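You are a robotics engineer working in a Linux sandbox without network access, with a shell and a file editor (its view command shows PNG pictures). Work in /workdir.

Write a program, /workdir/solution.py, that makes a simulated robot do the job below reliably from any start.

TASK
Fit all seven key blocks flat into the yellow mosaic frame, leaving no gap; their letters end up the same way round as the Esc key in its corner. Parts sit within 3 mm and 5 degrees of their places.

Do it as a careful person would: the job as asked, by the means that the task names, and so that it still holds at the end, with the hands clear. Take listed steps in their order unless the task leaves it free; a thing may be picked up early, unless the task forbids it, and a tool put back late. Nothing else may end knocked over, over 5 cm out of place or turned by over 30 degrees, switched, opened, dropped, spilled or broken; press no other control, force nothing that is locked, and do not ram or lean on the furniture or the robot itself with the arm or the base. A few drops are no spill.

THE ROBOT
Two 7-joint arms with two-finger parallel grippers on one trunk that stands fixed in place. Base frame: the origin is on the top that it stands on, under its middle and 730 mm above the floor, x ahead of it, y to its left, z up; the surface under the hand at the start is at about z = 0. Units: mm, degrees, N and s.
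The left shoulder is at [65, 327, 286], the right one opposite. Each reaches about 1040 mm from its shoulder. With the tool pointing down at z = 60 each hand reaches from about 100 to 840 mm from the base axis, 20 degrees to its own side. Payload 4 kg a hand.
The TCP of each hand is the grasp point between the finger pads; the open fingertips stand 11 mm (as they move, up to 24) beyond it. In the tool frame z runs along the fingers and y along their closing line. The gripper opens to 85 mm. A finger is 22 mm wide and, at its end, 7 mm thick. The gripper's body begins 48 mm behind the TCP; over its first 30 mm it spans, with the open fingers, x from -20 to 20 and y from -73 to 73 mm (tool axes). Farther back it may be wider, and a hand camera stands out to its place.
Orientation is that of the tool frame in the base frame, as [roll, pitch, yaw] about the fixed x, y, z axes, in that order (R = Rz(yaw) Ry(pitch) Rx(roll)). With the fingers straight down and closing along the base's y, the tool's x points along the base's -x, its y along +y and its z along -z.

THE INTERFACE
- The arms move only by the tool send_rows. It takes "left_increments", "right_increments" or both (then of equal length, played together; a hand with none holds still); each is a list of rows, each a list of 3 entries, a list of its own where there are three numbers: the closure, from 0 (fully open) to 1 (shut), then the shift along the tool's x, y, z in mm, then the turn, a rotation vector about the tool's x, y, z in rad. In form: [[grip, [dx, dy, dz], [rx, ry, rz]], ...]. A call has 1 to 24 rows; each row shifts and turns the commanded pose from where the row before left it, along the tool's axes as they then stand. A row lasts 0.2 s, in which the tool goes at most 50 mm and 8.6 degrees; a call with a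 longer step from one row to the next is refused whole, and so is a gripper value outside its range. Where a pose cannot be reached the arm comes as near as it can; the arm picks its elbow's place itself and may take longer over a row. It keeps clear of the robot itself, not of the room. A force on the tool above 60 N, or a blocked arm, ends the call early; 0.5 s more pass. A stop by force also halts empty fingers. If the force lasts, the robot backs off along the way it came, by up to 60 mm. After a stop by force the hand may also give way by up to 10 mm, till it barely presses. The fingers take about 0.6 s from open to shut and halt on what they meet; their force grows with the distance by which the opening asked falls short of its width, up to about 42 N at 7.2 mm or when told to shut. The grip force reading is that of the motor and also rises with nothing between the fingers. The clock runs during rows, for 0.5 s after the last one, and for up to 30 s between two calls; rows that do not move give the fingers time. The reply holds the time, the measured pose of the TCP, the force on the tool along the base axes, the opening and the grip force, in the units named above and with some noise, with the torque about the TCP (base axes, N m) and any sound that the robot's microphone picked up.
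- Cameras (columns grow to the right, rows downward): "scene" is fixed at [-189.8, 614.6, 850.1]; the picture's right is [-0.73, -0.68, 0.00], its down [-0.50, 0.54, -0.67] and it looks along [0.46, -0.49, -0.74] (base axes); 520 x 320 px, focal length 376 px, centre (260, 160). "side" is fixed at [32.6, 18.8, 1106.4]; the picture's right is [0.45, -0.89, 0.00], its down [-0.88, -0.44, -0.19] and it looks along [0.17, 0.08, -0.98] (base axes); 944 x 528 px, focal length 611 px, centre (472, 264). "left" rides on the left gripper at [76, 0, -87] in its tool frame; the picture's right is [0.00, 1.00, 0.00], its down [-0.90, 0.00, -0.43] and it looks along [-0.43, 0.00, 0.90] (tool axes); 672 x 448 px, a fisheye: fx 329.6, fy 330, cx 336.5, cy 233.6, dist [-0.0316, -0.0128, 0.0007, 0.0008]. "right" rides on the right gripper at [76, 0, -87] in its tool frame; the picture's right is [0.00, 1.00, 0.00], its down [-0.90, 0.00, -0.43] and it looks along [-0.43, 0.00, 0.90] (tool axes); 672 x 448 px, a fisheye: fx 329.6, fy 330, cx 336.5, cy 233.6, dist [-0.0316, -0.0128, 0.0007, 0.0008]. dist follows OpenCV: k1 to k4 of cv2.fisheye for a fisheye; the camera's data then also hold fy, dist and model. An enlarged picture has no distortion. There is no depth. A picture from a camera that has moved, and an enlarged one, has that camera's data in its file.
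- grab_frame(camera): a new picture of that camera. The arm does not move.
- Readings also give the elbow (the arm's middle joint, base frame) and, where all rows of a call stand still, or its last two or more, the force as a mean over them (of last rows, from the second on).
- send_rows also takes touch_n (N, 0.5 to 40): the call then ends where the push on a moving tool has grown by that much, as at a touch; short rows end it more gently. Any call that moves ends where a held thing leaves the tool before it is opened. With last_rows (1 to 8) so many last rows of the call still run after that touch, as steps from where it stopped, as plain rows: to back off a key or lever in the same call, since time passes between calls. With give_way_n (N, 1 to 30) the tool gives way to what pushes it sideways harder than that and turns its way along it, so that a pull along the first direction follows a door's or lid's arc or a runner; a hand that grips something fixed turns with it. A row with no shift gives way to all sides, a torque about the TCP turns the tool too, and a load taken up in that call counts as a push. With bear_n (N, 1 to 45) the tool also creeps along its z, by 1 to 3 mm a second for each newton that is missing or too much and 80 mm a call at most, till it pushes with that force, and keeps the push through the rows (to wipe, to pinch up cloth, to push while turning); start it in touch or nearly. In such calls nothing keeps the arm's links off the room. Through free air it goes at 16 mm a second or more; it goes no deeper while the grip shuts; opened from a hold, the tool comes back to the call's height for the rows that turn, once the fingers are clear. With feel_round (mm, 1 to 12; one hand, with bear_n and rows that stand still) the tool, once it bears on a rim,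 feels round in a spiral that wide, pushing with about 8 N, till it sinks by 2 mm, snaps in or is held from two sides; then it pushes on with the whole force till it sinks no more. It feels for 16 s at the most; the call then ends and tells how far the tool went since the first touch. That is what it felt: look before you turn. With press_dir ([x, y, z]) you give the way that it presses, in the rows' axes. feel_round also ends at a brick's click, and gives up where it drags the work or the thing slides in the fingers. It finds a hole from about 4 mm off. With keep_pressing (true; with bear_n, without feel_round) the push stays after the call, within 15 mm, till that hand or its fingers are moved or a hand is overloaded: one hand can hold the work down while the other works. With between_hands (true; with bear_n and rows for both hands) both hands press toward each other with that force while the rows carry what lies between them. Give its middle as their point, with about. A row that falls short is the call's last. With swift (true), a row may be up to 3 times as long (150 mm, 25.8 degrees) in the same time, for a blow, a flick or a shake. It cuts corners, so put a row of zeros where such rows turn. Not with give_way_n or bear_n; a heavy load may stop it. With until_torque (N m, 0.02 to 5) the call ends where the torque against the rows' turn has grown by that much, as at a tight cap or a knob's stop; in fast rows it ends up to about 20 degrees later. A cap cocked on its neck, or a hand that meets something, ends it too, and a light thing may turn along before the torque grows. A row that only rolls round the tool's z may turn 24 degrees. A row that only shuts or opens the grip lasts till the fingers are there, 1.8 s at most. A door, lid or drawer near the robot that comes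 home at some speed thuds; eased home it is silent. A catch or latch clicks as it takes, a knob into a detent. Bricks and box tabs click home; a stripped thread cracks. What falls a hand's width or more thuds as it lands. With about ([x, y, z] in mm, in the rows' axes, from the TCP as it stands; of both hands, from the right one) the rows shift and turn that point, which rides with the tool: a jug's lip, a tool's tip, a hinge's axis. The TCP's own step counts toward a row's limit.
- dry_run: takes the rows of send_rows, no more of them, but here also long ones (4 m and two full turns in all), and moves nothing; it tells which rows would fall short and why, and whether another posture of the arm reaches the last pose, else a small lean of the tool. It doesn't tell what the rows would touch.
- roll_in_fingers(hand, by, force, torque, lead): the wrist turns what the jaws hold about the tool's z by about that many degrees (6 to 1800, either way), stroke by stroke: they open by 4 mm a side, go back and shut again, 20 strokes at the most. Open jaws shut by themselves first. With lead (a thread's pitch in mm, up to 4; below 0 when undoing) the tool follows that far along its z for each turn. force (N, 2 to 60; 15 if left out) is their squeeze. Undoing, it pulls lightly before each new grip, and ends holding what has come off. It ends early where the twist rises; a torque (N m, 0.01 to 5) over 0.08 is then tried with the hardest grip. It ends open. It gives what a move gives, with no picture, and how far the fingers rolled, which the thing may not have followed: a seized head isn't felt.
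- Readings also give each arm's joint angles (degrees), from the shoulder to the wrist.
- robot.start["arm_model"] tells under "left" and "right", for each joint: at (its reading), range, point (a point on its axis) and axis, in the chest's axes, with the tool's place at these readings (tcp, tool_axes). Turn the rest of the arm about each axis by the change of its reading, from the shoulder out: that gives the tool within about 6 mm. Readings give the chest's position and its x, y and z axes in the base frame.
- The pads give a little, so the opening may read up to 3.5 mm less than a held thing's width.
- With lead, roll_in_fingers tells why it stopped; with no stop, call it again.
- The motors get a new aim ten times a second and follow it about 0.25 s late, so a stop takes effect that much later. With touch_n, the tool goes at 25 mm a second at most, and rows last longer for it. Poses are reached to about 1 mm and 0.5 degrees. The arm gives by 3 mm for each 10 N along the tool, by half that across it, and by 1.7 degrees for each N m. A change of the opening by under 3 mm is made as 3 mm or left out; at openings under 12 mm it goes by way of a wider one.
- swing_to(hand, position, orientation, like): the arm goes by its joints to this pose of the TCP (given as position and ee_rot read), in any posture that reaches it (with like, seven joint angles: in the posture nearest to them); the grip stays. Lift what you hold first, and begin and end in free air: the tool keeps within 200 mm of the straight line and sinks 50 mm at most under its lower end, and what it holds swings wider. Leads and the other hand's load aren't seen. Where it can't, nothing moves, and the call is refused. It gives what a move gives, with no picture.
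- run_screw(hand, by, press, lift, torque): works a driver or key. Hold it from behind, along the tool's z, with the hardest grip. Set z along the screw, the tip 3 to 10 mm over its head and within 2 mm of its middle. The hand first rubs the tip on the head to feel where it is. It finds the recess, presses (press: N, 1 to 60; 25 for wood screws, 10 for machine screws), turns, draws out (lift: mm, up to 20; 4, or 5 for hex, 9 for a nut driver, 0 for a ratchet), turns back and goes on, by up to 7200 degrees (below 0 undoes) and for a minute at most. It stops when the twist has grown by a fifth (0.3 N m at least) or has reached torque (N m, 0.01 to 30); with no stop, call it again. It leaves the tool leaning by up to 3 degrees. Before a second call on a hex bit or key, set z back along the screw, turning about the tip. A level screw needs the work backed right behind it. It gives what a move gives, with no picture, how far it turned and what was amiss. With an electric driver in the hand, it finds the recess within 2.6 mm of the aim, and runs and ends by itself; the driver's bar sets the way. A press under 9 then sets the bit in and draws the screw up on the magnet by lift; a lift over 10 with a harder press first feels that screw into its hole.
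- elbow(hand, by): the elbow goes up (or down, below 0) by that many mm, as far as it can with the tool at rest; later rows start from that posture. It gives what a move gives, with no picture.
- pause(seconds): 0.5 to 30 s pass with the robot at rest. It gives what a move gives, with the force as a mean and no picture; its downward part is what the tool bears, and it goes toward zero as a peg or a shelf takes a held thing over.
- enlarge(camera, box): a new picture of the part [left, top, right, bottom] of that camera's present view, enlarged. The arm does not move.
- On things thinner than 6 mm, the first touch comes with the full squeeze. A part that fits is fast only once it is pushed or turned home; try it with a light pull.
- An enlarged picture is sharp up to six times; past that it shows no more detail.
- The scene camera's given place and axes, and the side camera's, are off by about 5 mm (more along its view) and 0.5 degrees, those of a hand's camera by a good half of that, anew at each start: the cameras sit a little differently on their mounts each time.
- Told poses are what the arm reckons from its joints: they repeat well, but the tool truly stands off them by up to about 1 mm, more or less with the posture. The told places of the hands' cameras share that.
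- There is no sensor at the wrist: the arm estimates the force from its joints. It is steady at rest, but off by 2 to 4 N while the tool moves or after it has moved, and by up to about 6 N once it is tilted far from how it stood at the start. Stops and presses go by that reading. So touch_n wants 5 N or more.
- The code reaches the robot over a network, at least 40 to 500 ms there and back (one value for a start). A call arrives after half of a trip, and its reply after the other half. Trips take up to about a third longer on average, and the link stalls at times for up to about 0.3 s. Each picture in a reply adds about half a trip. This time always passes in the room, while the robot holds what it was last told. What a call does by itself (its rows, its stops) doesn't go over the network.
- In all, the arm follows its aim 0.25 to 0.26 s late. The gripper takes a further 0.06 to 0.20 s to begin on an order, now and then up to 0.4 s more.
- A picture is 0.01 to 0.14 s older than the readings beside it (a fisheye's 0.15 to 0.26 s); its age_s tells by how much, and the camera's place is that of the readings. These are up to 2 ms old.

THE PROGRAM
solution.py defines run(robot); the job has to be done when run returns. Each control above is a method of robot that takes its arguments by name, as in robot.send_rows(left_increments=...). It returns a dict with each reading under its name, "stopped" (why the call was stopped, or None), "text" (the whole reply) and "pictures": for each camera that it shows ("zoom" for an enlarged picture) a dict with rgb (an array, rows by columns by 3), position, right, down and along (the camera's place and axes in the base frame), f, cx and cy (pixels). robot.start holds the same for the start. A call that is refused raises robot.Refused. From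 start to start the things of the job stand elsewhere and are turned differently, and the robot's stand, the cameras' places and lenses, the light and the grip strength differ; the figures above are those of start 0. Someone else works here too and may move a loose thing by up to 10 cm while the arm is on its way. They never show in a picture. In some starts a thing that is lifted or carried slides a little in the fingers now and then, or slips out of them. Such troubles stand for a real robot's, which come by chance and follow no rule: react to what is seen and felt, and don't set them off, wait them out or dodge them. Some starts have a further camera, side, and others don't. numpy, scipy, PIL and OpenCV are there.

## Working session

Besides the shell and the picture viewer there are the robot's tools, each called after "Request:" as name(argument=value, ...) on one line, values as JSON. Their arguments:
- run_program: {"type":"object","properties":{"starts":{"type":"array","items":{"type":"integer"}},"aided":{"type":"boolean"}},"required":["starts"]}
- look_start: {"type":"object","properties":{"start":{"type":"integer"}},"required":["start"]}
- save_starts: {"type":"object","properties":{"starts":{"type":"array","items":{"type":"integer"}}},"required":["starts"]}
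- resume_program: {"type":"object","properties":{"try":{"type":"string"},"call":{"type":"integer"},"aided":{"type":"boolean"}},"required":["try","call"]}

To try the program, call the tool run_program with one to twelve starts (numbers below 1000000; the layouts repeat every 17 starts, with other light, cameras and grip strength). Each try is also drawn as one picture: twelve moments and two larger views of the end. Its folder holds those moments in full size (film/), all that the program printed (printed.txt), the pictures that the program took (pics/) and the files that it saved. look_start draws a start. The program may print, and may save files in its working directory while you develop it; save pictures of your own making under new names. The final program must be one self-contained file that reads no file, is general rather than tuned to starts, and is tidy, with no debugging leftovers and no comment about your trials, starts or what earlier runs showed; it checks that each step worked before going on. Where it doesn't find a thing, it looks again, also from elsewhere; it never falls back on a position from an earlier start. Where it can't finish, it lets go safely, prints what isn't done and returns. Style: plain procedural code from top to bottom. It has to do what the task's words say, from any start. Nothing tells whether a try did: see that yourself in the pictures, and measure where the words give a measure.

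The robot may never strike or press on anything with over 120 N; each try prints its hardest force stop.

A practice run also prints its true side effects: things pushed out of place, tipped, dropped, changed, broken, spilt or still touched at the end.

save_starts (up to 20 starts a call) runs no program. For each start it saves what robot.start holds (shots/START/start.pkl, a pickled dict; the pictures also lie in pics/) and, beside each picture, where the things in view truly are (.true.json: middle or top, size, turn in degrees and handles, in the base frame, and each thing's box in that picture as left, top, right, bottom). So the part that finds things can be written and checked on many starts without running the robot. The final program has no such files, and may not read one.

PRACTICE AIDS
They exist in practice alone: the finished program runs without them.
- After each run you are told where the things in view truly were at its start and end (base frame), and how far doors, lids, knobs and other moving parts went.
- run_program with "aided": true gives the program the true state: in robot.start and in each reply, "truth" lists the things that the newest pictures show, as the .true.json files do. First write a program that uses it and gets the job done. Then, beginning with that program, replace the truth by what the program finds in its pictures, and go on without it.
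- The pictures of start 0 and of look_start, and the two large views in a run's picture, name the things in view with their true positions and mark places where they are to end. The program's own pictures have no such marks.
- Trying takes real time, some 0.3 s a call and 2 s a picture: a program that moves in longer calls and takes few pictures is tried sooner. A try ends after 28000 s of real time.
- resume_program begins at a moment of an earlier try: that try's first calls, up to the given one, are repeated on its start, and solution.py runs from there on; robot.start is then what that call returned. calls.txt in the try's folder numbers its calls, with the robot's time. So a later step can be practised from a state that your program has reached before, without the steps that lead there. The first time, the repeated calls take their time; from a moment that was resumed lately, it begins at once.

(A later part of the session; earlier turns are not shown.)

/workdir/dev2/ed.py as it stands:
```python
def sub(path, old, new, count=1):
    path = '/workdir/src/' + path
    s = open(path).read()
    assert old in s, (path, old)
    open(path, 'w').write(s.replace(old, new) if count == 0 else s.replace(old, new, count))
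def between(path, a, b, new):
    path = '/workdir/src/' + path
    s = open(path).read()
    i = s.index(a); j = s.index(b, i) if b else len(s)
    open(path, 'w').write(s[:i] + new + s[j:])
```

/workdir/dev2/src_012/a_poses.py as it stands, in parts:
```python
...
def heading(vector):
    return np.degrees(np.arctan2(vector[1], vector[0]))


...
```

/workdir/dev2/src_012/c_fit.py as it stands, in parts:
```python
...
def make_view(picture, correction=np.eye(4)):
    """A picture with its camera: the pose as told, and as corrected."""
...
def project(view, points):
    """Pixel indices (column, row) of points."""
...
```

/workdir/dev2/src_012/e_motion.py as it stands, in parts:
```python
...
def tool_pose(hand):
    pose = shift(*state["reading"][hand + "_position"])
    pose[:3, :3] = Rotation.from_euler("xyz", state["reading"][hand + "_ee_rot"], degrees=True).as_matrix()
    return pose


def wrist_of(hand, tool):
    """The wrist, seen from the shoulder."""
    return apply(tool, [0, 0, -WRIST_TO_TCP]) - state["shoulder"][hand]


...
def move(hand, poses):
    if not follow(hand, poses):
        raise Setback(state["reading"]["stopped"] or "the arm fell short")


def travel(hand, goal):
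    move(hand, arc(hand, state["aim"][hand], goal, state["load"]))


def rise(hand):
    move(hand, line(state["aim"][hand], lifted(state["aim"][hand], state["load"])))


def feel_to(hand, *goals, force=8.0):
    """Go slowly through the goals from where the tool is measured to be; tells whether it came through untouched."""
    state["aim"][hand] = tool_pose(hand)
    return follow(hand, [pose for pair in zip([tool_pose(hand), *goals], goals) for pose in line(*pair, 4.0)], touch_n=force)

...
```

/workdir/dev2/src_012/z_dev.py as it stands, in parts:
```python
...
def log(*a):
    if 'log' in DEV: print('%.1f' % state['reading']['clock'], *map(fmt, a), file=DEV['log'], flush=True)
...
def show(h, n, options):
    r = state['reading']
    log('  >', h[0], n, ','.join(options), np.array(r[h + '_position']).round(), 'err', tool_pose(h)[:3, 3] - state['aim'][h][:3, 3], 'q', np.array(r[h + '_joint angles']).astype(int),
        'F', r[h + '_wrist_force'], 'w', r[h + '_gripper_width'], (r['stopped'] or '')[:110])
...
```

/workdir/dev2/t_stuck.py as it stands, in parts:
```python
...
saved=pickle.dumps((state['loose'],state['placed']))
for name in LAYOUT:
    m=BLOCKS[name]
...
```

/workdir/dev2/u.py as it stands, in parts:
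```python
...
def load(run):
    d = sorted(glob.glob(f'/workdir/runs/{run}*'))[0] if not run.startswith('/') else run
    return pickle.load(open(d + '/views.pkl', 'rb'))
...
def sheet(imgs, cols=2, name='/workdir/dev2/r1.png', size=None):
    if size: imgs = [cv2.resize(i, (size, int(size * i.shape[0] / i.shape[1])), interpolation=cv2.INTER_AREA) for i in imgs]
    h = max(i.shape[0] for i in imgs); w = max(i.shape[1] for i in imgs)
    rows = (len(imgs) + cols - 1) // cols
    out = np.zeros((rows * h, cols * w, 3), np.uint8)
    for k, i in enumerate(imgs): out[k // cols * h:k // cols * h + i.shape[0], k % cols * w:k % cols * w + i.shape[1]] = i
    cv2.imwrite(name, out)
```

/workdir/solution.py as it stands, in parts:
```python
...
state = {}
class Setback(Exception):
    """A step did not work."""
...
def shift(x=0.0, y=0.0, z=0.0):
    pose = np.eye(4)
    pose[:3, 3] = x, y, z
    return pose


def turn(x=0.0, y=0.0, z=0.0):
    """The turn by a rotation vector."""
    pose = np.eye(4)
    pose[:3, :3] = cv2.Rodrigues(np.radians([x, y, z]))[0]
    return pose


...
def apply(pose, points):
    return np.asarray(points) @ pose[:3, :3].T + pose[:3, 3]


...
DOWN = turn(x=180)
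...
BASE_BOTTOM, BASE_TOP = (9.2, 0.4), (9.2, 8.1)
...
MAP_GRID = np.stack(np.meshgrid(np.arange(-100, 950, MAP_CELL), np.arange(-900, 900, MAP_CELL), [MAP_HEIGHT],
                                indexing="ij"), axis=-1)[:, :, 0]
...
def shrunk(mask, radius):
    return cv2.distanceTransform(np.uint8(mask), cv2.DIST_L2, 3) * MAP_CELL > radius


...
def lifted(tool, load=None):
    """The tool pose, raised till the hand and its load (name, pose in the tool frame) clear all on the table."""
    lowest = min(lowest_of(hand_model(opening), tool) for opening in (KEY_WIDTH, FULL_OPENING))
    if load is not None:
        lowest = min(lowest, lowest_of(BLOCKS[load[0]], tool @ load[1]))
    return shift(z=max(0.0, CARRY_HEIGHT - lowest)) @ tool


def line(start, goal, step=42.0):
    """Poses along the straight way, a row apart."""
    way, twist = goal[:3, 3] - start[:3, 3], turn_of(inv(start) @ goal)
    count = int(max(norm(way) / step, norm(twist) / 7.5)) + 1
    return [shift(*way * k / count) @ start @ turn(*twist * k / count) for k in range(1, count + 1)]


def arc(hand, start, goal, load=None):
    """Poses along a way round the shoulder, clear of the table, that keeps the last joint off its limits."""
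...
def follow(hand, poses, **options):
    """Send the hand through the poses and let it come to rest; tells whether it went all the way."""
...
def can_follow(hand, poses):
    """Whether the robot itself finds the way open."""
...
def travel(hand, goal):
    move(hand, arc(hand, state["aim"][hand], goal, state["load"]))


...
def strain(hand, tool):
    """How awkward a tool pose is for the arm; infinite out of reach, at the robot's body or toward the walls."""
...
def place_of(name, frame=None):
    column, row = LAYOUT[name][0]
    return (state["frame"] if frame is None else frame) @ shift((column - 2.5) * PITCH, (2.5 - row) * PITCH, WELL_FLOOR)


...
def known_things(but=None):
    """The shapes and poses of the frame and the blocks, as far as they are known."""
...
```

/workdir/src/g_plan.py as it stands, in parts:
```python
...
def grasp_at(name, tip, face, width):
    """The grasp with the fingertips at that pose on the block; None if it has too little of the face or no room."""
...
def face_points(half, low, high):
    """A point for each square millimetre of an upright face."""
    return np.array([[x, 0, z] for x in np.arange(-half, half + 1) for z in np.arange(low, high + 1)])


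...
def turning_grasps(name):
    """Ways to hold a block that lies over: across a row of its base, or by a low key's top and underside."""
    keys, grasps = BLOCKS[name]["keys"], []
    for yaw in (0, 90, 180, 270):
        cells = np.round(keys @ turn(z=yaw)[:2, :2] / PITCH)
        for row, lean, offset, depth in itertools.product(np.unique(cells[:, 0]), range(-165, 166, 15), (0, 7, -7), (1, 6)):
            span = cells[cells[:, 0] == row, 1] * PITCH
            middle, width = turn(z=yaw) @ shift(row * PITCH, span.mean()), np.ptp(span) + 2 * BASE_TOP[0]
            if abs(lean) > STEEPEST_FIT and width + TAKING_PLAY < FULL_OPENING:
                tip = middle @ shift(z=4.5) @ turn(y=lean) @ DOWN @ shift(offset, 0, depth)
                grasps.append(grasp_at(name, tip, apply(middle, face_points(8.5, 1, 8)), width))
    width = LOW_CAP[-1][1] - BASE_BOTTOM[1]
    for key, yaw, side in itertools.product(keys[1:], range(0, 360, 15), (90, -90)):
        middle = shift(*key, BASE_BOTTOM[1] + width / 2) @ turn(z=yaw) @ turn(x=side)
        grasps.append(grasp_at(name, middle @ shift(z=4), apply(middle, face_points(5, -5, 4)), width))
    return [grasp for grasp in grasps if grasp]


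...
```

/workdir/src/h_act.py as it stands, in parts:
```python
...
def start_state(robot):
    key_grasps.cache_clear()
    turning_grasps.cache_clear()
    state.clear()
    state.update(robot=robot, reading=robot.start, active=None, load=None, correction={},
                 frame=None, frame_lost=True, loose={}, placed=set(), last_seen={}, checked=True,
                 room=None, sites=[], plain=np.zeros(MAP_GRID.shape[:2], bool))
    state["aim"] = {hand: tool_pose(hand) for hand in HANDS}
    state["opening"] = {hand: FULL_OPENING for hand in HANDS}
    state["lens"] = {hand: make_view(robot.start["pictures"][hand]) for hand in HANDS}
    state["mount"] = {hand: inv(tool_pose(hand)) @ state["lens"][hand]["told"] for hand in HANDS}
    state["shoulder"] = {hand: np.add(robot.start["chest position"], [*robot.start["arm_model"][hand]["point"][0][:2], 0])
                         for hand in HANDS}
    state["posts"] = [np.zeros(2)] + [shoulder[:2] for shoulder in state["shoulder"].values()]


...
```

```bash
cd /workdir; python - <<'E'
import sys; sys.path.insert(0,'dev2')
from ed import *
sub('g_plan.py','''    for key, yaw, side in itertools.product(keys[1:], range(0, 360, 15), (90, -90)):
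        middle = shift(*key, BASE_BOTTOM[1] + width / 2) @ turn(z=yaw) @ turn(x=side)
        grasps.append(grasp_at(name, middle @ shift(z=4), apply(middle, face_points(5, -5, 4)), width))
''','''    for key, yaw, side, offset in itertools.product(keys[1:], range(0, 360, 15), (90, -90), (0, 7, -7)):
        middle = shift(*key, BASE_BOTTOM[1] + width / 2) @ turn(z=yaw) @ turn(x=side)
        grasps.append(grasp_at(name, middle @ shift(offset, 0, 4), apply(middle, face_points(5, -5, 4)), width))
''')
E
cat > src/y_drop.txt <<'E'

plain_fit_in = fit_in
DROP = {}
def fit_in(hand, name):
    if 'rng' not in DROP:
        DROP['rng'] = np.random.default_rng(int(abs(state['robot'].start['left_position'][0] * 1000 + state['robot'].start['pictures']['left']['rgb'].sum())) % 10**6); DROP['done'] = set()
    rng = DROP['rng']
    if name in DROP['done'] or rng.random() > DROP_SHARE:
        DROP['done'].add(name)
        return plain_fit_in(hand, name)
    DROP['done'].add(name)
    if DROP_MODE == 'frame':
        goal = shift(*rng.uniform(-45, 45, 2), 0) @ place_of(name) @ turn(z=rng.uniform(-25, 25)) @ inv(state['load'][1])
        travel(hand, goal)
    else:
        for _ in range(100):
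            spots = [s for s in MAP_GRID[::12, ::12][shrunk(state['plain'], 40)[::12, ::12]] * [1, 1, 0] if (s[:2] @ state['room'][:, :2].T + state['room'][:, 2]).max() < 0
                     and all(norm(apply(p, m['corners'])[:, :2] - s[:2], axis=1).min() > 70 for m, p in known_things())] + [state['taken_from'][:3, 3]]
            a = rng.uniform(0, 2 * np.pi)
            goal = shift(*spots[rng.integers(len(spots))]) @ turn(*np.array([np.cos(a), np.sin(a), 0]) * rng.uniform(65, 85)) @ turn(z=rng.uniform(0, 360)) @ DOWN
            goal = lifted(goal, state['load'])
            if strain(hand, goal) < 10 and can_follow(hand, arc(hand, state['aim'][hand], goal, state['load'])): break
        travel(hand, goal)
    log('DROP', name)
    state['opening'][hand] = 80.0; follow(hand, [state['aim'][hand]] * 3)
    follow(hand, line(state['aim'][hand], state['aim'][hand] @ shift(z=-40)))
    state['opening'][hand] = 0.0; follow(hand, [state['aim'][hand]] * 3)
    raise Setback('test drop')
E
cat > build.sh <<'E'
#!/bin/bash
cd /workdir/src
if [ "$1" = final ]; then cat [a-h]_*.py | grep -v '# dev$' > ../solution.py
elif [ -n "$1" ]; then (cat [a-h]_*.py z_dev.py y_drop.txt; echo "DROP_MODE, DROP_SHARE = '$1', $2") > ../solution.py
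else cat [a-h]_*.py z_dev.py > ../solution.py; fi
cd /workdir && python -c "import solution" && wc -l solution.py
E
./build.sh tumble 0.5; cd dev2; sed -i 's/ok.append(sum(\(.*\)))$/ok.append(int(sum(\1)))/; s/for name in LAYOUT:/for name in ["blue"]:/' t_stuck.py; python t_stuck.py | head -4
```

```text
1488 solution.py
blue
   [-0.  -1.  -0.1] 42 tilt 93 133 min tool tilt 3 [210, 180, 151, 191, 176, 170, 202, 184, 176, 188, 190, 143]
   [ 0.3  0.8 -0.6] 34 tilt 127 17 min tool tilt 37 [8, 6, 4, 2, 5, 6, 9, 12, 7, 5, 7, 6]
   [ 0.3  0.9 -0.3] 28 tilt 108 23 min tool tilt 19 [14, 16, 21, 18, 12, 22, 27, 25, 23, 21, 19, 18]
```

Request:
run_program(starts=[2,8,3,5])

```text
start 2: the program ran to its end; ended at 656 s after 336 calls; force stops 0; side effects: none; picture: runs/013_start2/film.png
truly, at the start (base frame, mm): mosaic frame middle [270.0, 189.0, 14.0], turned 157.0 degrees; blue key block middle [462.0, -84.0, 18.0], turned -71.0 degrees; red key block middle [321.0, 38.0, 24.0], turned -111.0 degrees; cream key block middle [429.0, 327.0, 17.0], turned 154.0 degrees; green key block middle [364.0, -185.0, 26.0], turned -90.0 degrees; black key block middle [439.0, 445.0, 22.0], turned -149.0 degrees; orange key block middle [281.0, 616.0, 22.0], turned 180.0 degrees; grey key block middle [322.0, 404.0, 26.0], turned 167.0 degrees; left block board middle [298.0, 480.0, 5.0], turned -90.0 degrees; right block board middle [296.0, -108.0, 5.0], turned -73.0 degrees
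truly, at the end (base frame, mm): mosaic frame middle [270.0, 188.0, 14.0], turned 157.0 degrees; blue key block middle [237.0, 160.0, 28.0], turned 157.0 degrees; red key block middle [267.0, 158.0, 28.0], turned 157.0 degrees; cream key block middle [258.0, 183.0, 28.0], turned 157.0 degrees; green key block middle [305.0, 174.0, 28.0], turned 156.0 degrees; black key block middle [242.0, 220.0, 28.0], turned 157.0 degrees; orange key block middle [276.0, 227.0, 28.0], turned 157.0 degrees; grey key block middle [308.0, 204.0, 28.0], turned 158.0 degrees
move_block grey: test drop
move_block orange: test drop
move_block cream: test drop
Done: all seven blocks lie flat in the frame.

start 8: the program ran to its end; ended at 934 s after 469 calls; force stops 0; side effects: none; picture: runs/013_start8/film.png
truly, at the start (base frame, mm): mosaic frame middle [240.0, 200.0, 14.0], turned 62.0 degrees; blue key block middle [393.0, 85.0, 18.0], turned -2.0 degrees; red key block middle [250.0, 29.0, 25.0], turned -86.0 degrees; cream key block middle [285.0, 358.0, 26.0], turned 174.0 degrees; green key block middle [314.0, -188.0, 26.0], turned 40.0 degrees; black key block middle [298.0, 447.0, 26.0], turned 6.0 degrees; orange key block middle [257.0, 530.0, 26.0], turned -98.0 degrees; grey key block middle [321.0, 626.0, 20.0], turned 29.0 degrees; left block board middle [285.0, 475.0, 5.0], turned -89.0 degrees; right block board middle [336.0, -92.0, 5.0], turned -83.0 degrees
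truly, at the end (base frame, mm): mosaic frame middle [240.0, 200.0, 14.0], turned 62.0 degrees; blue key block middle [215.0, 235.0, 28.0], turned 62.0 degrees; red key block middle [210.0, 205.0, 28.0], turned 61.0 degrees; cream key block middle [236.0, 213.0, 28.0], turned 62.0 degrees; green key block middle [221.0, 166.0, 28.0], turned 62.0 degrees; black key block middle [34.0, -118.0, 17.0], turned 171.0 degrees; orange key block middle [278.0, 190.0, 28.0], turned 62.0 degrees; grey key block middle [251.0, 162.0, 28.0], turned 62.0 degrees
move_block blue: test drop
move_block blue: the arm fell short
move_block grey: test drop
move_block grey: it is not where it was
move_block grey: it is not where it was
move_block black: test drop
move_block black: the place is out of reach
move_block black: the place is out of reach
move_block black: the place is out of reach
move_block blue: the arm fell short
move_block black: the place is out of reach
move_block black: the place is out of reach
move_block black: the place is out of reach
move_block black: the place is out of reach
Not done: these blocks are not in their places: black

start 3: the program ran to its end; ended at 772 s after 425 calls; force stops 0; side effects: none; picture: runs/013_start3/film.png
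truly, at the start (base frame, mm): mosaic frame middle [325.0, 118.0, 14.0], turned -42.0 degrees; blue key block middle [279.0, -75.0, 26.0], turned 62.0 degrees; red key block middle [221.0, 2.0, 26.0], turned -151.0 degrees; cream key block middle [529.0, 340.0, 26.0], turned -145.0 degrees; green key block middle [83.0, -151.0, 26.0], turned 153.0 degrees; black key block middle [546.0, 242.0, 26.0], turned 41.0 degrees; orange key block middle [566.0, 422.0, 26.0], turned -42.0 degrees; grey key block middle [692.0, 324.0, 26.0], turned 74.0 degrees; left block board middle [562.0, 344.0, 5.0], turned -138.0 degrees; right block board middle [179.0, -86.0, 5.0], turned -134.0 degrees
truly, at the end (base frame, mm): mosaic frame middle [325.0, 118.0, 14.0], turned -42.0 degrees; blue key block middle [365.0, 134.0, 28.0], turned -42.0 degrees; red key block middle [338.0, 146.0, 28.0], turned -42.0 degrees; cream key block middle [339.0, 119.0, 28.0], turned -42.0 degrees; green key block middle [296.0, 144.0, 28.0], turned -43.0 degrees; black key block middle [131.0, 359.0, 18.0], turned 54.0 degrees; orange key block middle [306.0, 83.0, 28.0], turned -42.0 degrees; grey key block middle [284.0, 116.0, 28.0], turned -42.0 degrees
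move_block blue: stopped in row 12 (right hand): the arm was blocked (upper arm on something outside); the commanded pose is now the measured one
move_block red: test drop
move_block black: test drop
move_block black: no hand can take it as it lies
move_block black: no hand can take it as it lies
move_block black: no hand can take it as it lies
move_block black: no hand can take it as it lies
move_block black: no hand can take it as it lies
move_block black: no hand can take it as it lies
move_block black: no hand can take it as it lies
Not done: these blocks are not in their places: black

start 5: the program ran to its end; ended at 628 s after 328 calls; force stops 0; side effects: none; picture: runs/013_start5/film.png
truly, at the start (base frame, mm): mosaic frame middle [395.0, -230.0, 14.0], turned -56.0 degrees; blue key block middle [439.0, -600.0, 26.0], turned 175.0 degrees; red key block middle [363.0, -403.0, 23.0], turned -77.0 degrees; cream key block middle [315.0, 39.0, 26.0], turned -154.0 degrees; green key block middle [288.0, -585.0, 26.0], turned -101.0 degrees; black key block middle [418.0, 5.0, 26.0], turned -126.0 degrees; orange key block middle [476.0, 97.0, 22.0], turned 116.0 degrees; grey key block middle [295.0, 189.0, 20.0], turned 30.0 degrees; right block board middle [348.0, -548.0, 5.0], turned -109.0 degrees; left block board middle [339.0, 38.0, 5.0], turned -92.0 degrees
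truly, at the end (base frame, mm): mosaic frame middle [395.0, -230.0, 14.0], turned -56.0 degrees; blue key block middle [438.0, -225.0, 28.0], turned -56.0 degrees; red key block middle [414.0, -207.0, 28.0], turned -56.0 degrees; cream key block middle [409.0, -233.0, 28.0], turned -56.0 degrees; green key block middle [374.0, -198.0, 28.0], turned -56.0 degrees; black key block middle [401.0, -273.0, 28.0], turned -56.0 degrees; orange key block middle [369.0, -260.0, 28.0], turned -56.0 degrees; grey key block middle [355.0, -222.0, 28.0], turned -56.0 degrees
move_block red: test drop
move_block green: the arm fell short
move_block green: the arm fell short
move_block green: the arm fell short
move_block green: the arm fell short
move_block grey: test drop
move_block cream: test drop
move_block green: test drop
Done: all seven blocks lie flat in the frame.
```

```bash
cd /workdir/runs; grep -n -B6 -A6 "upper arm" 013_start3/log.txt | cut -c1-250 | head -30; echo; grep -v "PIC\|try\|way round" 013_start5/log.txt | grep -B4 -A1 "SETBACK.*fell short" | cut -c1-230 | head -50
```

```text
86-85.9 last look blue 0.75 [-0.09  0.17 -0.   -0.    0.   -0.14]
87-87.9   > r 3  [274. -64.  85.] err [-0.49 -0.27 -0.22] q [ 45  25  -7 124   6  30   5] F [1.1, -0.4, -1.8] w 32.40 
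88-90.6   > r 9 touch_n [275. -63.  54.] err [0.23 0.05 0.78] q [ 46  30  -5 125   7  24   3] F [-1.3, 0.4, -2.7] w 32.40 
89-92.0   > r 2  [275. -63.  54.] err [0.33 0.15 0.88] q [ 46  30  -5 125   7  24   3] F [-1.3, 0.6, -2.6] w 15.90 
90-93.5   > r 3  [275. -62. 103.] err [0.73 0.95 0.41] q [ 44  23  -8 122   5  33   5] F [-2.3, -0.2, -1.8] w 15.90 
91-93.5 dry run every row is in reach
92:97.1   > r 14  [149. 112. 114.] err [  9.   -38.2    2.76] q [ 11  57 -53 116 -23  22  59] F [-0.6, -0.2, -2.1] w 15.90 stopped in row 12 (right hand): the arm was blocked (upper arm on something outside); the commanded pose is no
93:97.1 SETBACK move_block (blue) stopped in row 12 (right hand): the arm was blocked (upper arm on something outside); the commanded pose is now the measured one
94-100.0   > r 10  [275. -64. 103.] err [ 0.53 -1.15  0.21] q [ 45  23  -6 122   4  33   7] F [-0.4, 0.3, -1.8] w 15.90 
95-103.7   > r 17 touch_n [274. -64.  55.] err [-0.8   0.3  13.85] q [ 47  30  -4 125   5  24   5] F [1.4, 0.6, 1.2] w 15.90 stopped in row 14 (right hand): the force on the tool changed by as much as was asked; the commanded pose now 
96-105.1   > r 2  [275. -64.  55.] err [1.  0.4 0. ] q [ 47  30  -5 125   5  24   5] F [1.9, 0.5, 0.2] w 32.10 
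97-106.3   > r 2  [275. -64.  83.] err [0.8 0.1 0.3] q [ 46  26  -6 124   5  29   6] F [0.5, 0.5, -2.2] w 32.10 
98-108.7   > r 5  [211. -50. 141.] err [ 0.88  0.44 -0.25] q [ 55  16  -7 123   3  40  -3] F [-0.3, 0.8, -2.7] w 85.30 
99-108.7 PIC 18 move_block/look_at/close_view

170.6 check blue 0.71 True 1.34 [ 0.51  0.91 -0.6   0.26 -0.24 -0.  ]
170.6 check red 0.68 True 0.81 [ 0.49  0.44 -0.37  0.11  0.12  0.05]
175.1   > r 12  [ 235. -552.  144.] err [-0.64  0.08  1.1 ] q [-175  -35  -94  128  -43   57  147] F [-0.8, 1.4, 0.8] w 85.30 
176.7   > r 6  [ 240. -558.  144.] err [-82.01  93.82   0.9 ] q [-175  -44  -86  126  -49   66  156] F [-1.4, 1.7, -1.0] w 85.30 
176.7 SETBACK move_block (green) the arm fell short
177.7   > r 2  [ 240. -558.  144.] err [0.1 0.  0.1] q [-175  -44  -86  126  -49   66  156] F [-1.4, 1.7, -1.0] w 85.30 
178.8   > r 2  [ 240. -558.  144.] err [0.  0.  0.1] q [-175  -44  -86  126  -49   66  156] F [-1.3, 1.8, -1.0] w 85.30 
180.1   > r 3  [ 234. -554.  143.] err [0.09 0.65 0.7 ] q [-175  -43  -86  127  -48   65  159] F [0.8, 0.3, -0.1] w 85.30 
181.3   > r 6  [ 235. -555.  143.] err [-90.14  94.45   0.7 ] q [-175  -42  -87  127  -48   65  158] F [0.1, 0.0, -0.1] w 85.30 
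181.3 SETBACK move_block (green) the arm fell short
182.3   > r 2  [ 235. -555.  143.] err [0.  0.  0.1] q [-175  -42  -87  127  -48   65  158] F [0.0, 0.0, 0.0] w 85.30 
183.4   > r 2  [ 235. -555.  143.] err [0.  0.1 0.1] q [-175  -42  -87  127  -48   65  158] F [0.1, 0.0, 0.0] w 85.30 
184.5   > r 3  [ 235. -556.  143.] err [3.44 2.11 0.5 ] q [-175  -41  -88  127  -47   63  158] F [-0.4, -0.3, -0.2] w 85.30 
185.8   > r 6  [ 238. -558.  143.] err [-91.25  89.12   0.6 ] q [-175  -41  -89  127  -48   62  158] F [0.3, -1.4, -1.0] w 85.30 
185.8 SETBACK move_block (green) the arm fell short
186.8   > r 2  [ 238. -558.  143.] err [0.  0.1 0. ] q [-175  -41  -89  127  -48   62  158] F [0.4, -1.5, -1.0] w 85.30 
187.8   > r 2  [ 238. -558.  143.] err [0. 0. 0.] q [-175  -41  -89  127  -48   62  158] F [0.4, -1.4, -1.0] w 85.30 
189.0   > r 3  [ 237. -558.  144.] err [6.06 0.85 1.6 ] q [-175  -43  -86  127  -49   65  160] F [-0.1, 0.5, -1.4] w 85.30 
190.3   > r 6  [ 240. -560.  144.] err [-89.55  86.84   1.5 ] q [-175  -45  -85  126  -50   67  161] F [0.4, 0.4, -0.6] w 85.30 
190.3 SETBACK move_block (green) the arm fell short
191.3   > r 2  [ 240. -560.  144.] err [ 0.2 -0.1  0.3] q [-175  -45  -85  126  -50   67  161] F [0.3, 0.4, -0.8] w 85.30 
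```

```bash
cd /workdir/runs; grep "  > r\|DROP\|plan" 013_start5/log.txt | awk '$1>95 && $1<178' | sed 's/err \[[^]]*\]//; s/F \[.*//' | cut -c1-150 | awk 'NR%2==0' | head -40; grep -B22 "upper arm on" 013_start3/log.txt | grep plan; for d in 010* 011* 012*; do grep "  > " $d/log.txt | sed 's/.*q \[\([^]]*\)\].*/\1/' | awk -v d=$d '{a=$3<0?-$3:$3; if(NR>6 && a>m)m=a} END{printf "%s:%d ", d, m}'; done
```

```text
97.0   > r 2  [ 450. -226.   83.]  q [-17  42 -49 111  43  47  67] 
102.2   > r 7  [ 331. -294.  160.]  q [-47  22 -69 127  28  47  84] 
107.2   > r 6  [ 431. -393.  142.]  q [-47  32 -54 112  34  51  80] 
111.8   > r 4  [ 368. -389.  125.]  q [-39  27 -49 123  39  49  65] 
115.9   > r 10 touch_n [ 363. -400.   51.]  q [-32  36 -38 128  54  38  53] 
118.6   > r 3  [ 363. -400.  108.]  q [-38  29 -46 125  42  46  64] 
122.2 DROP red
125.2   > r 2  [ 226. -301.  127.]  q [-59  75 -44 108   2  82  83] 
128.7   > r 2  [ 226. -301.  127.]  q [-58  75 -44 108   2  82  83] 
131.2   > r 2  [ 255. -334.  133.]  q [-59  74 -44 100   1  90  83] 
140.8   > r 10  [ 220. -298.  134.]  q [-98 -37 -78 141 -35  57  81] 
143.3 plan red right True -10.58 20 15.80 [ -8.31  -0.    47.44   0.   160.     0.  ] [ 37. 256.  47.  -1.  20.   3.] [ 37. 362.  59. -20.   1.  87.]
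148.4   > r 3  [ 192. -236.   77.]  q [ -95  -49 -100  137  -43   60   68] 
152.3   > r 2  [ 184. -242.   47.]  q [ -99  -52 -106  140  -50   55   74] 
156.9   > r 14  [ 408. -199.  104.]  q [-105  -40 -120  118  -24   36  121] 
160.9   > r 6 touch_n [ 409. -201.   78.]  q [-109  -42 -124  120  -27   32  123] 
164.4   > r 2  [ 410. -200.   58.]  q [-111  -44 -127  120  -30   29  123] 
168.0   > r 6  [ 484. -225.  160.]  q [-133  -36 -125   99  -33   61  123] 
175.1   > r 12  [ 235. -552.  144.]  q [-175  -35  -94  128  -43   57  147] 
177.7   > r 2  [ 240. -558.  144.]  q [-175  -44  -86  126  -49   66  156] 
78.0 plan blue right True -29.29 0 15.80 [  0.    0.   44.8 180.    0.    0. ] [ 51. 340.  54.  -0.  -0.  11.] [ 56. 562.  56.   0.   0. -97.]
010_start1:123 010_start12:82 010_start3:59 010_start4:101 010_start7:75 010_start8:64 011_start10:94 011_start11:73 011_start13:79 011_start14:91 011_start15:80 011_start16:89 011_start17:85 011_start19:87 011_start20:62 011_start5:76 011_start6:114 011_start9:115 012_start16:88 012_start17:85 012_start2:63 012_start8:69 
```

View /workdir/runs/013_start3/film.png

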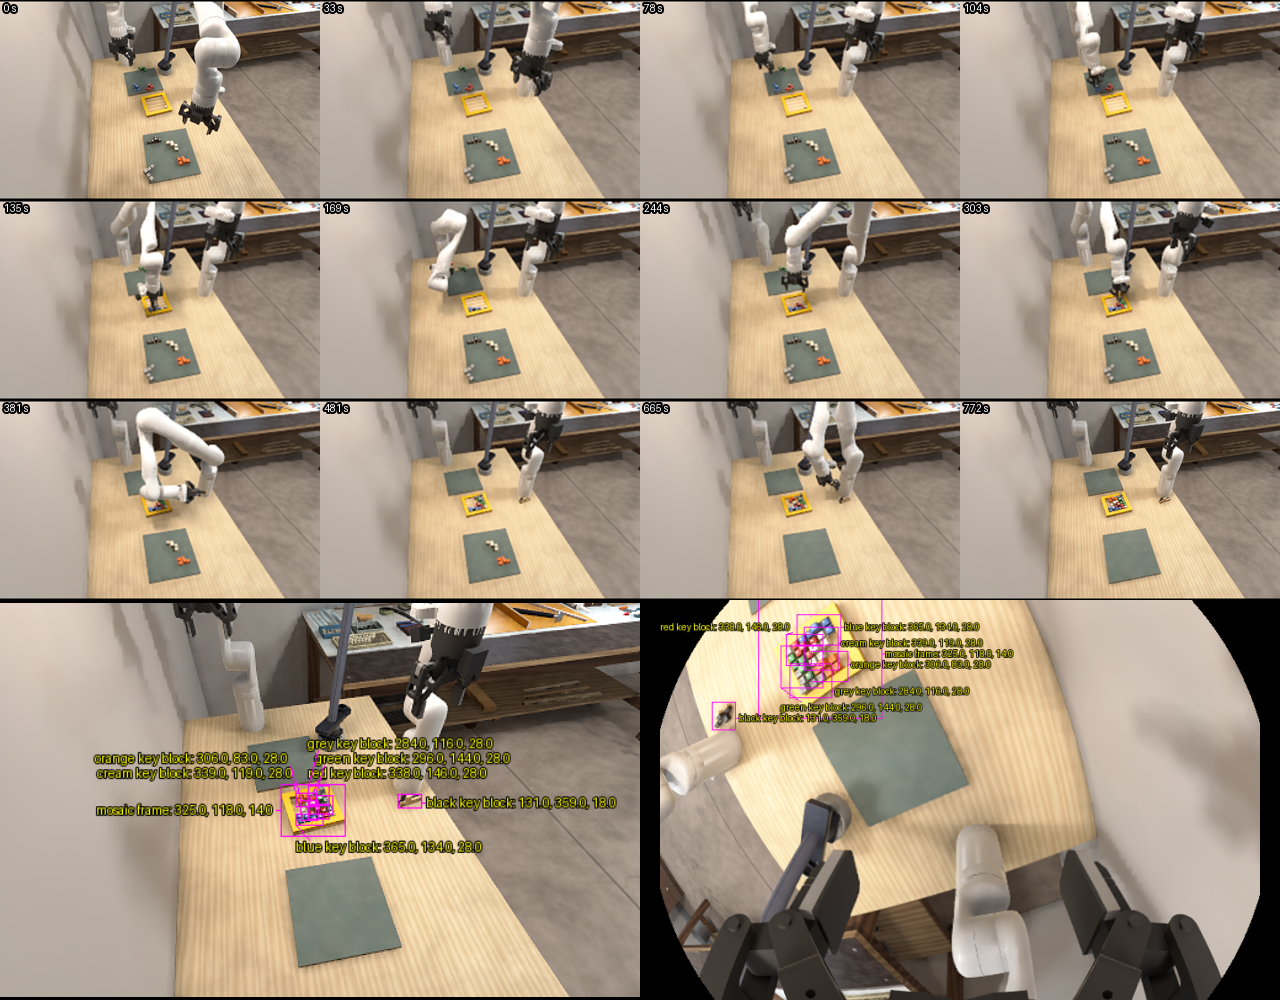

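```bash
cd /workdir/dev2; cat > t_elbow.py <<'E'
from u import *
import os
for d in sorted(glob.glob('/workdir/runs/01[0-3]_*')):
    out=[]
    for r in load(d)[3:]:
        h=r['hand']; state['shoulder']=r['state']['shoulder']
        e=np.array(r['reading'][h+'_elbow'])-state['shoulder'][h]; w=wrist_of(h,r['tool'])
        side=np.cross([0,0,1],w); side/=norm(side)
        out.append((e@side*(1 if h=='right' else -1), norm(np.array(r['reading'][h+'_elbow'])[:2]), r['reading'][h+'_elbow'][2], abs(r['reading'][h+'_joint angles'][0]), r['reading'][h+'_elbow'][0]))
    o=np.array(out); print(os.path.basename(d), 'inward %.0f outward %.0f pole %.0f low %.0f q1 %.0f minx %.0f'%(o[:,0].max(), -o[:,0].min(), o[:,1].min(), o[:,2].min(), o[:,3].max(), o[:,4].min()))
E
python t_elbow.py; grep -l "elbow(" /workdir/dev/*.py /workdir/dev2/*.py /workdir/runs/*/calls.txt 2>/dev/null | head
```

```text
010_start1 inward 176 outward 207 pole 46 low 461 q1 116 minx 10
010_start12 inward 170 outward 173 pole 24 low 526 q1 100 minx 21
010_start3 inward 93 outward 126 pole 136 low 535 q1 87 minx 71
010_start4 inward 169 outward 284 pole 119 low 483 q1 83 minx 96
010_start7 inward 167 outward 138 pole 75 low 533 q1 95 minx 26
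010_start8 inward 136 outward 136 pole 20 low 535 q1 98 minx 20
011_start10 inward 224 outward 57 pole 141 low 488 q1 84 minx 84
011_start11 inward 195 outward 50 pole 165 low 520 q1 75 minx 85
011_start13 inward 121 outward 224 pole 72 low 476 q1 93 minx 34
011_start14 inward 165 outward 222 pole 52 low 428 q1 96 minx 48
011_start15 inward 180 outward 49 pole 174 low 533 q1 73 minx 81
011_start16 inward 153 outward 250 pole 64 low 513 q1 140 minx -2
011_start17 inward 169 outward 89 pole 77 low 597 q1 106 minx 11
011_start19 inward 77 outward 147 pole 102 low 524 q1 89 minx 42
011_start20 inward 81 outward 135 pole 144 low 528 q1 87 minx 72
011_start5 inward 106 outward 178 pole 175 low 443 q1 105 minx 6
011_start6 inward 172 outward 263 pole 102 low 501 q1 109 minx -50
011_start9 inward 141 outward 271 pole 66 low 477 q1 93 minx 33
012_start16 inward 161 outward 247 pole 68 low 513 q1 138 minx 1
012_start17 inward 172 outward 84 pole 74 low 611 q1 107 minx 25
012_start2 inward 69 outward 134 pole 110 low 526 q1 87 minx 42
012_start8 inward 136 outward 148 pole 21 low 534 q1 98 minx 21
013_start2 inward 64 outward 281 pole 109 low 424 q1 83 minx 14
013_start3 inward 308 outward 169 pole 84 low 259 q1 174 minx -21
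013_start5 inward 312 outward 228 pole 58 low 380 q1 176 minx -83
013_start8 inward 136 outward 187 pole 20 low 528 q1 108 minx -20
```

```bash
cd /workdir/dev2; ls ../shots | tr '\n' ' '; cat > t_pole.py <<'E'
from u import *
ims=[]
for n in (3,8,12,1,0,17,14,9):
    st=pickle.load(open(f'/workdir/shots/{n}/start.pkl','rb'))
    P=st['pictures']; print(n, list(P), np.round(P['side']['position']) if 'side' in P else None, np.round(P['scene']['position']))
    v=make_view(P['scene']); img=cv2.resize(P['scene']['rgb'][:,:,::-1],None,fx=1,fy=1).copy()
    pts=project(v,np.array([[0,0,z] for z in range(0,900,100)],float))
    for p in pts: cv2.circle(img,tuple(np.int32(p)),2,(0,0,255),-1)
    cv2.putText(img,str(n),(5,20),0,0.7,(0,0,255),2); ims.append(img)
sheet(ims,3,size=440)
st=pickle.load(open(f'/workdir/shots/3/start.pkl','rb'))
am=st['arm_model']['right']
q=np.array([11,57,-53,116,-23,22,59.])
T=np.eye(4)
for k in range(3):
    p=np.array(am['point'][k]); a=np.array(am['axis'][k]); T=T@shift(*p)@turn(*a*(q[k]-am['at'][k]))@shift(*-p)
print('elbow',apply(T,am['point'][3])+st['chest position'], am['range'])
E
python t_pole.py
```

```text
0 1 10 11 12 13 14 15 16 2 3 4 5 6 7 8 9 3 ['scene', 'right', 'left', 'side'] [-108. -160. 1468.] [924. 510. 813.]
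8 ['scene', 'right', 'left', 'side'] [ 550.  281. 1117.] [ 164. 1162. 1059.]
12 ['scene', 'right', 'left', 'side'] [ 515.   98. 1480.] [ 197. 1225.  962.]
1 ['scene', 'right', 'left', 'side'] [ 105.  -18. 1094.] [325. 969. 668.]
0 ['scene', 'right', 'left', 'side'] [  33.   19. 1106.] [-190.  615.  850.]Traceback (most recent call last):
  File "/workdir/dev2/t_pole.py", line 4, in <module>
    st=pickle.load(open(f'/workdir/shots/{n}/start.pkl','rb'))
                   ~~~~^^^^^^^^^^^^^^^^^^^^^^^^^^^^^^^^^^^^^^
FileNotFoundError: [Errno 2] No such file or directory: '/workdir/shots/17/start.pkl'
```

View /workdir/dev2/r1.png

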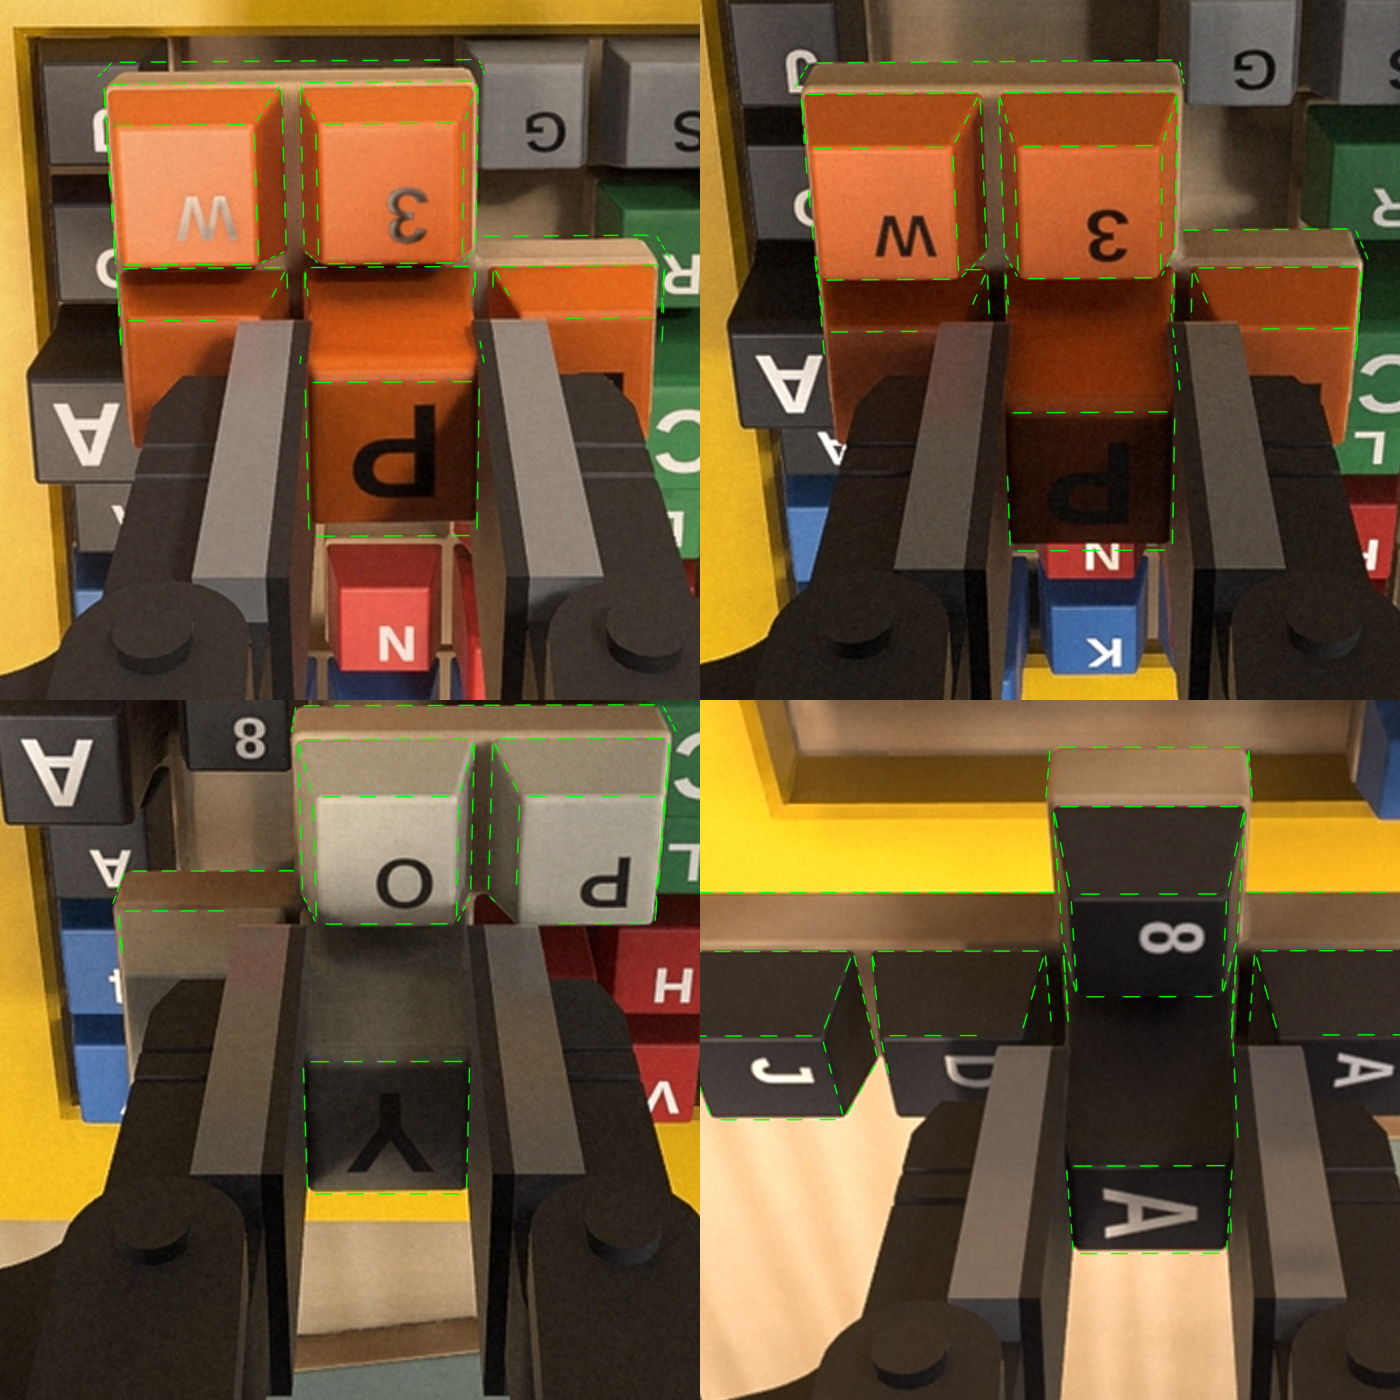

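```bash
cd /workdir/dev2; sed -i 's/(3,8,12,1,0,17,14,9)/(3,8,12,1,0,16,14,9,4)/' t_pole.py; python t_pole.py
```

```text
3 ['scene', 'right', 'left', 'side'] [-108. -160. 1468.] [924. 510. 813.]
8 ['scene', 'right', 'left', 'side'] [ 550.  281. 1117.] [ 164. 1162. 1059.]
12 ['scene', 'right', 'left', 'side'] [ 515.   98. 1480.] [ 197. 1225.  962.]
1 ['scene', 'right', 'left', 'side'] [ 105.  -18. 1094.] [325. 969. 668.]
0 ['scene', 'right', 'left', 'side'] [  33.   19. 1106.] [-190.  615.  850.]
16 ['scene', 'right', 'left', 'side'] [ 459.   -3. 1129.] [-353.  336.  971.]
14 ['scene', 'right', 'left', 'side'] [  97.  131. 1083.] [ 492. -504.  850.]
9 ['scene', 'right', 'left', 'side'] [  48. -127. 1084.] [ 68. 943. 731.]
4 ['scene', 'right', 'left', 'side'] [ 481.  320. 1055.] [253. 849. 841.]
elbow [ 405.25 -270.89  519.26] [[-175.0, 175.0], [-126.0, 126.0], [-175.0, 175.0], [2.0, 145.0], [-175.0, 175.0], [-117.0, 117.0], [-175.0, 175.0]]
```

View /workdir/dev2/r1.png

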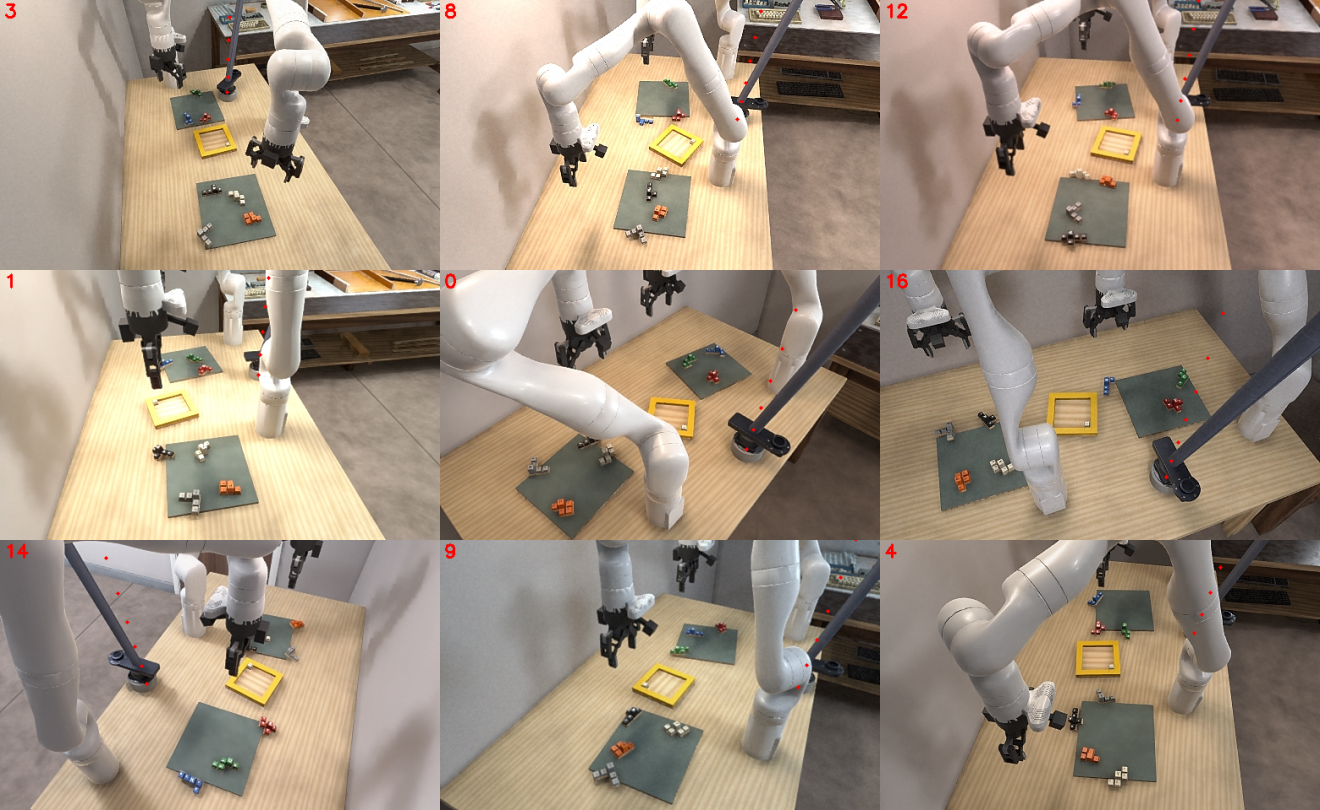

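```bash
cd /workdir; python - <<'E'
import sys; sys.path.insert(0,'dev2')
from ed import *
sub('e_motion.py','''def travel(hand, goal):
    move(hand, arc(hand, state["aim"][hand], goal, state["load"]))
''','''def travel(hand, goal):
    """Go round to the goal. The elbow creeps sideways on long ways, toward walls and joint limits, so it is put back up."""
    poses = arc(hand, state["aim"][hand], goal, state["load"])
    for part in np.array_split(poses, len(poses) // 17 + 1):
        move(hand, list(part))
        sideways = turn(z=heading(wrist_of(hand, tool_pose(hand))))[:3, 1]
        log("elbow", (state["reading"][hand + "_elbow"] - state["shoulder"][hand]) @ sideways)  # dev
        if abs((state["reading"][hand + "_elbow"] - state["shoulder"][hand]) @ sideways) > 60:
            state["reading"] = state["robot"].elbow(hand=hand, by=200)
            show(hand, "elbow", {}); log("  raised", (state["reading"][hand + "_elbow"] - state["shoulder"][hand]) @ sideways, state["reading"]["text"][:150].replace("\\n", " "))  # dev
''')
sub('y_drop.txt',"(s[:2] @ state['room'][:, :2].T + state['room'][:, 2]).max() < 0","(s[:2] @ state['room'][:, :2].T + state['room'][:, 2]).max() < 0 and min(norm(s[:2] - p) for p in state['posts']) > 230")
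E
./build.sh; grep -v "PIC\|try\|way round" runs/013_start8/log.txt | grep -B3 "SETBACK.*fell short\|SETBACK.*not where" | cut -c1-200 | head -24
```

```text
1467 solution.py
192.0 frame 0.78 [-0.74  2.2  -1.35  0.36 -0.12  0.01]
192.0 calibration [ -0.8    0.49  -1.16   0.11  -0.08  -0.04 238.79 200.98  62.01] [-0.07 -0.12  0.82  2.25  0.38 -0.23  0.15 -0.02 -0.46  0.44 -0.6   0.08 -0.09  0.14 -0.42  2.31 -1.66  0.15]
197.3   > r 24  [ 95. 203. 132.] err [66.94 18.24 11.02] q [102  41  29  83 -21  61 -16] F [0.9, -1.5, -0.6] w 31.60 
197.3 SETBACK move_block (blue) the arm fell short
--
404.8   > r 8  [ 429. -123.  140.] err [-0.18  0.85 -0.98] q [ 28  27 -17 110  33  46  88] F [2.2, -1.1, -0.9] w 84.80 
406.9   > r 6  [ 373. -243.  150.] err [-0.3  -0.18 -0.59] q [ 14  13 -17 129  32  36  97] F [2.9, 0.3, 0.7] w 84.80 
406.9 found None 0.42 [ 413.27 -198.74   26.64] None
406.9 SETBACK move_block (grey) it is not where it was
--
461.1   > r 12  [ 254. -107.  146.] err [-0.29 -0.4   0.23] q [ 48  12  -1 127   1  39  15] F [3.7, -0.3, 0.8] w 85.20 
463.4   > r 6  [ 374. -162.  146.] err [-0.18 -0.43  0.53] q [ 29  19   1 117  -1  43  38] F [0.3, 0.2, -0.7] w 85.20 
463.4 found None 0.42 [ 320.09 -120.63   25.67] None
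463.4 SETBACK move_block (grey) it is not where it was
--
735.5   > r 2  [ 18. 184.  46.] err [ 0.26  0.34 -0.41] q [ 101   46    1   89   12   46 -108] F [1.7, -1.8, 0.1] w 16.00 
736.8   > r 3  [ 18. 184. 104.] err [0.36 0.14 0.03] q [ 100   41    0   87   11   54 -107] F [1.7, -0.8, 0.3] w 16.00 
738.7   > r 12  [102. 222. 104.] err [-107.92  -23.05    0.39] q [ 84  42  -8  84  15  50 -70] F [1.9, -0.9, -0.9] w 16.00 
738.7 SETBACK move_block (blue) the arm fell short
```

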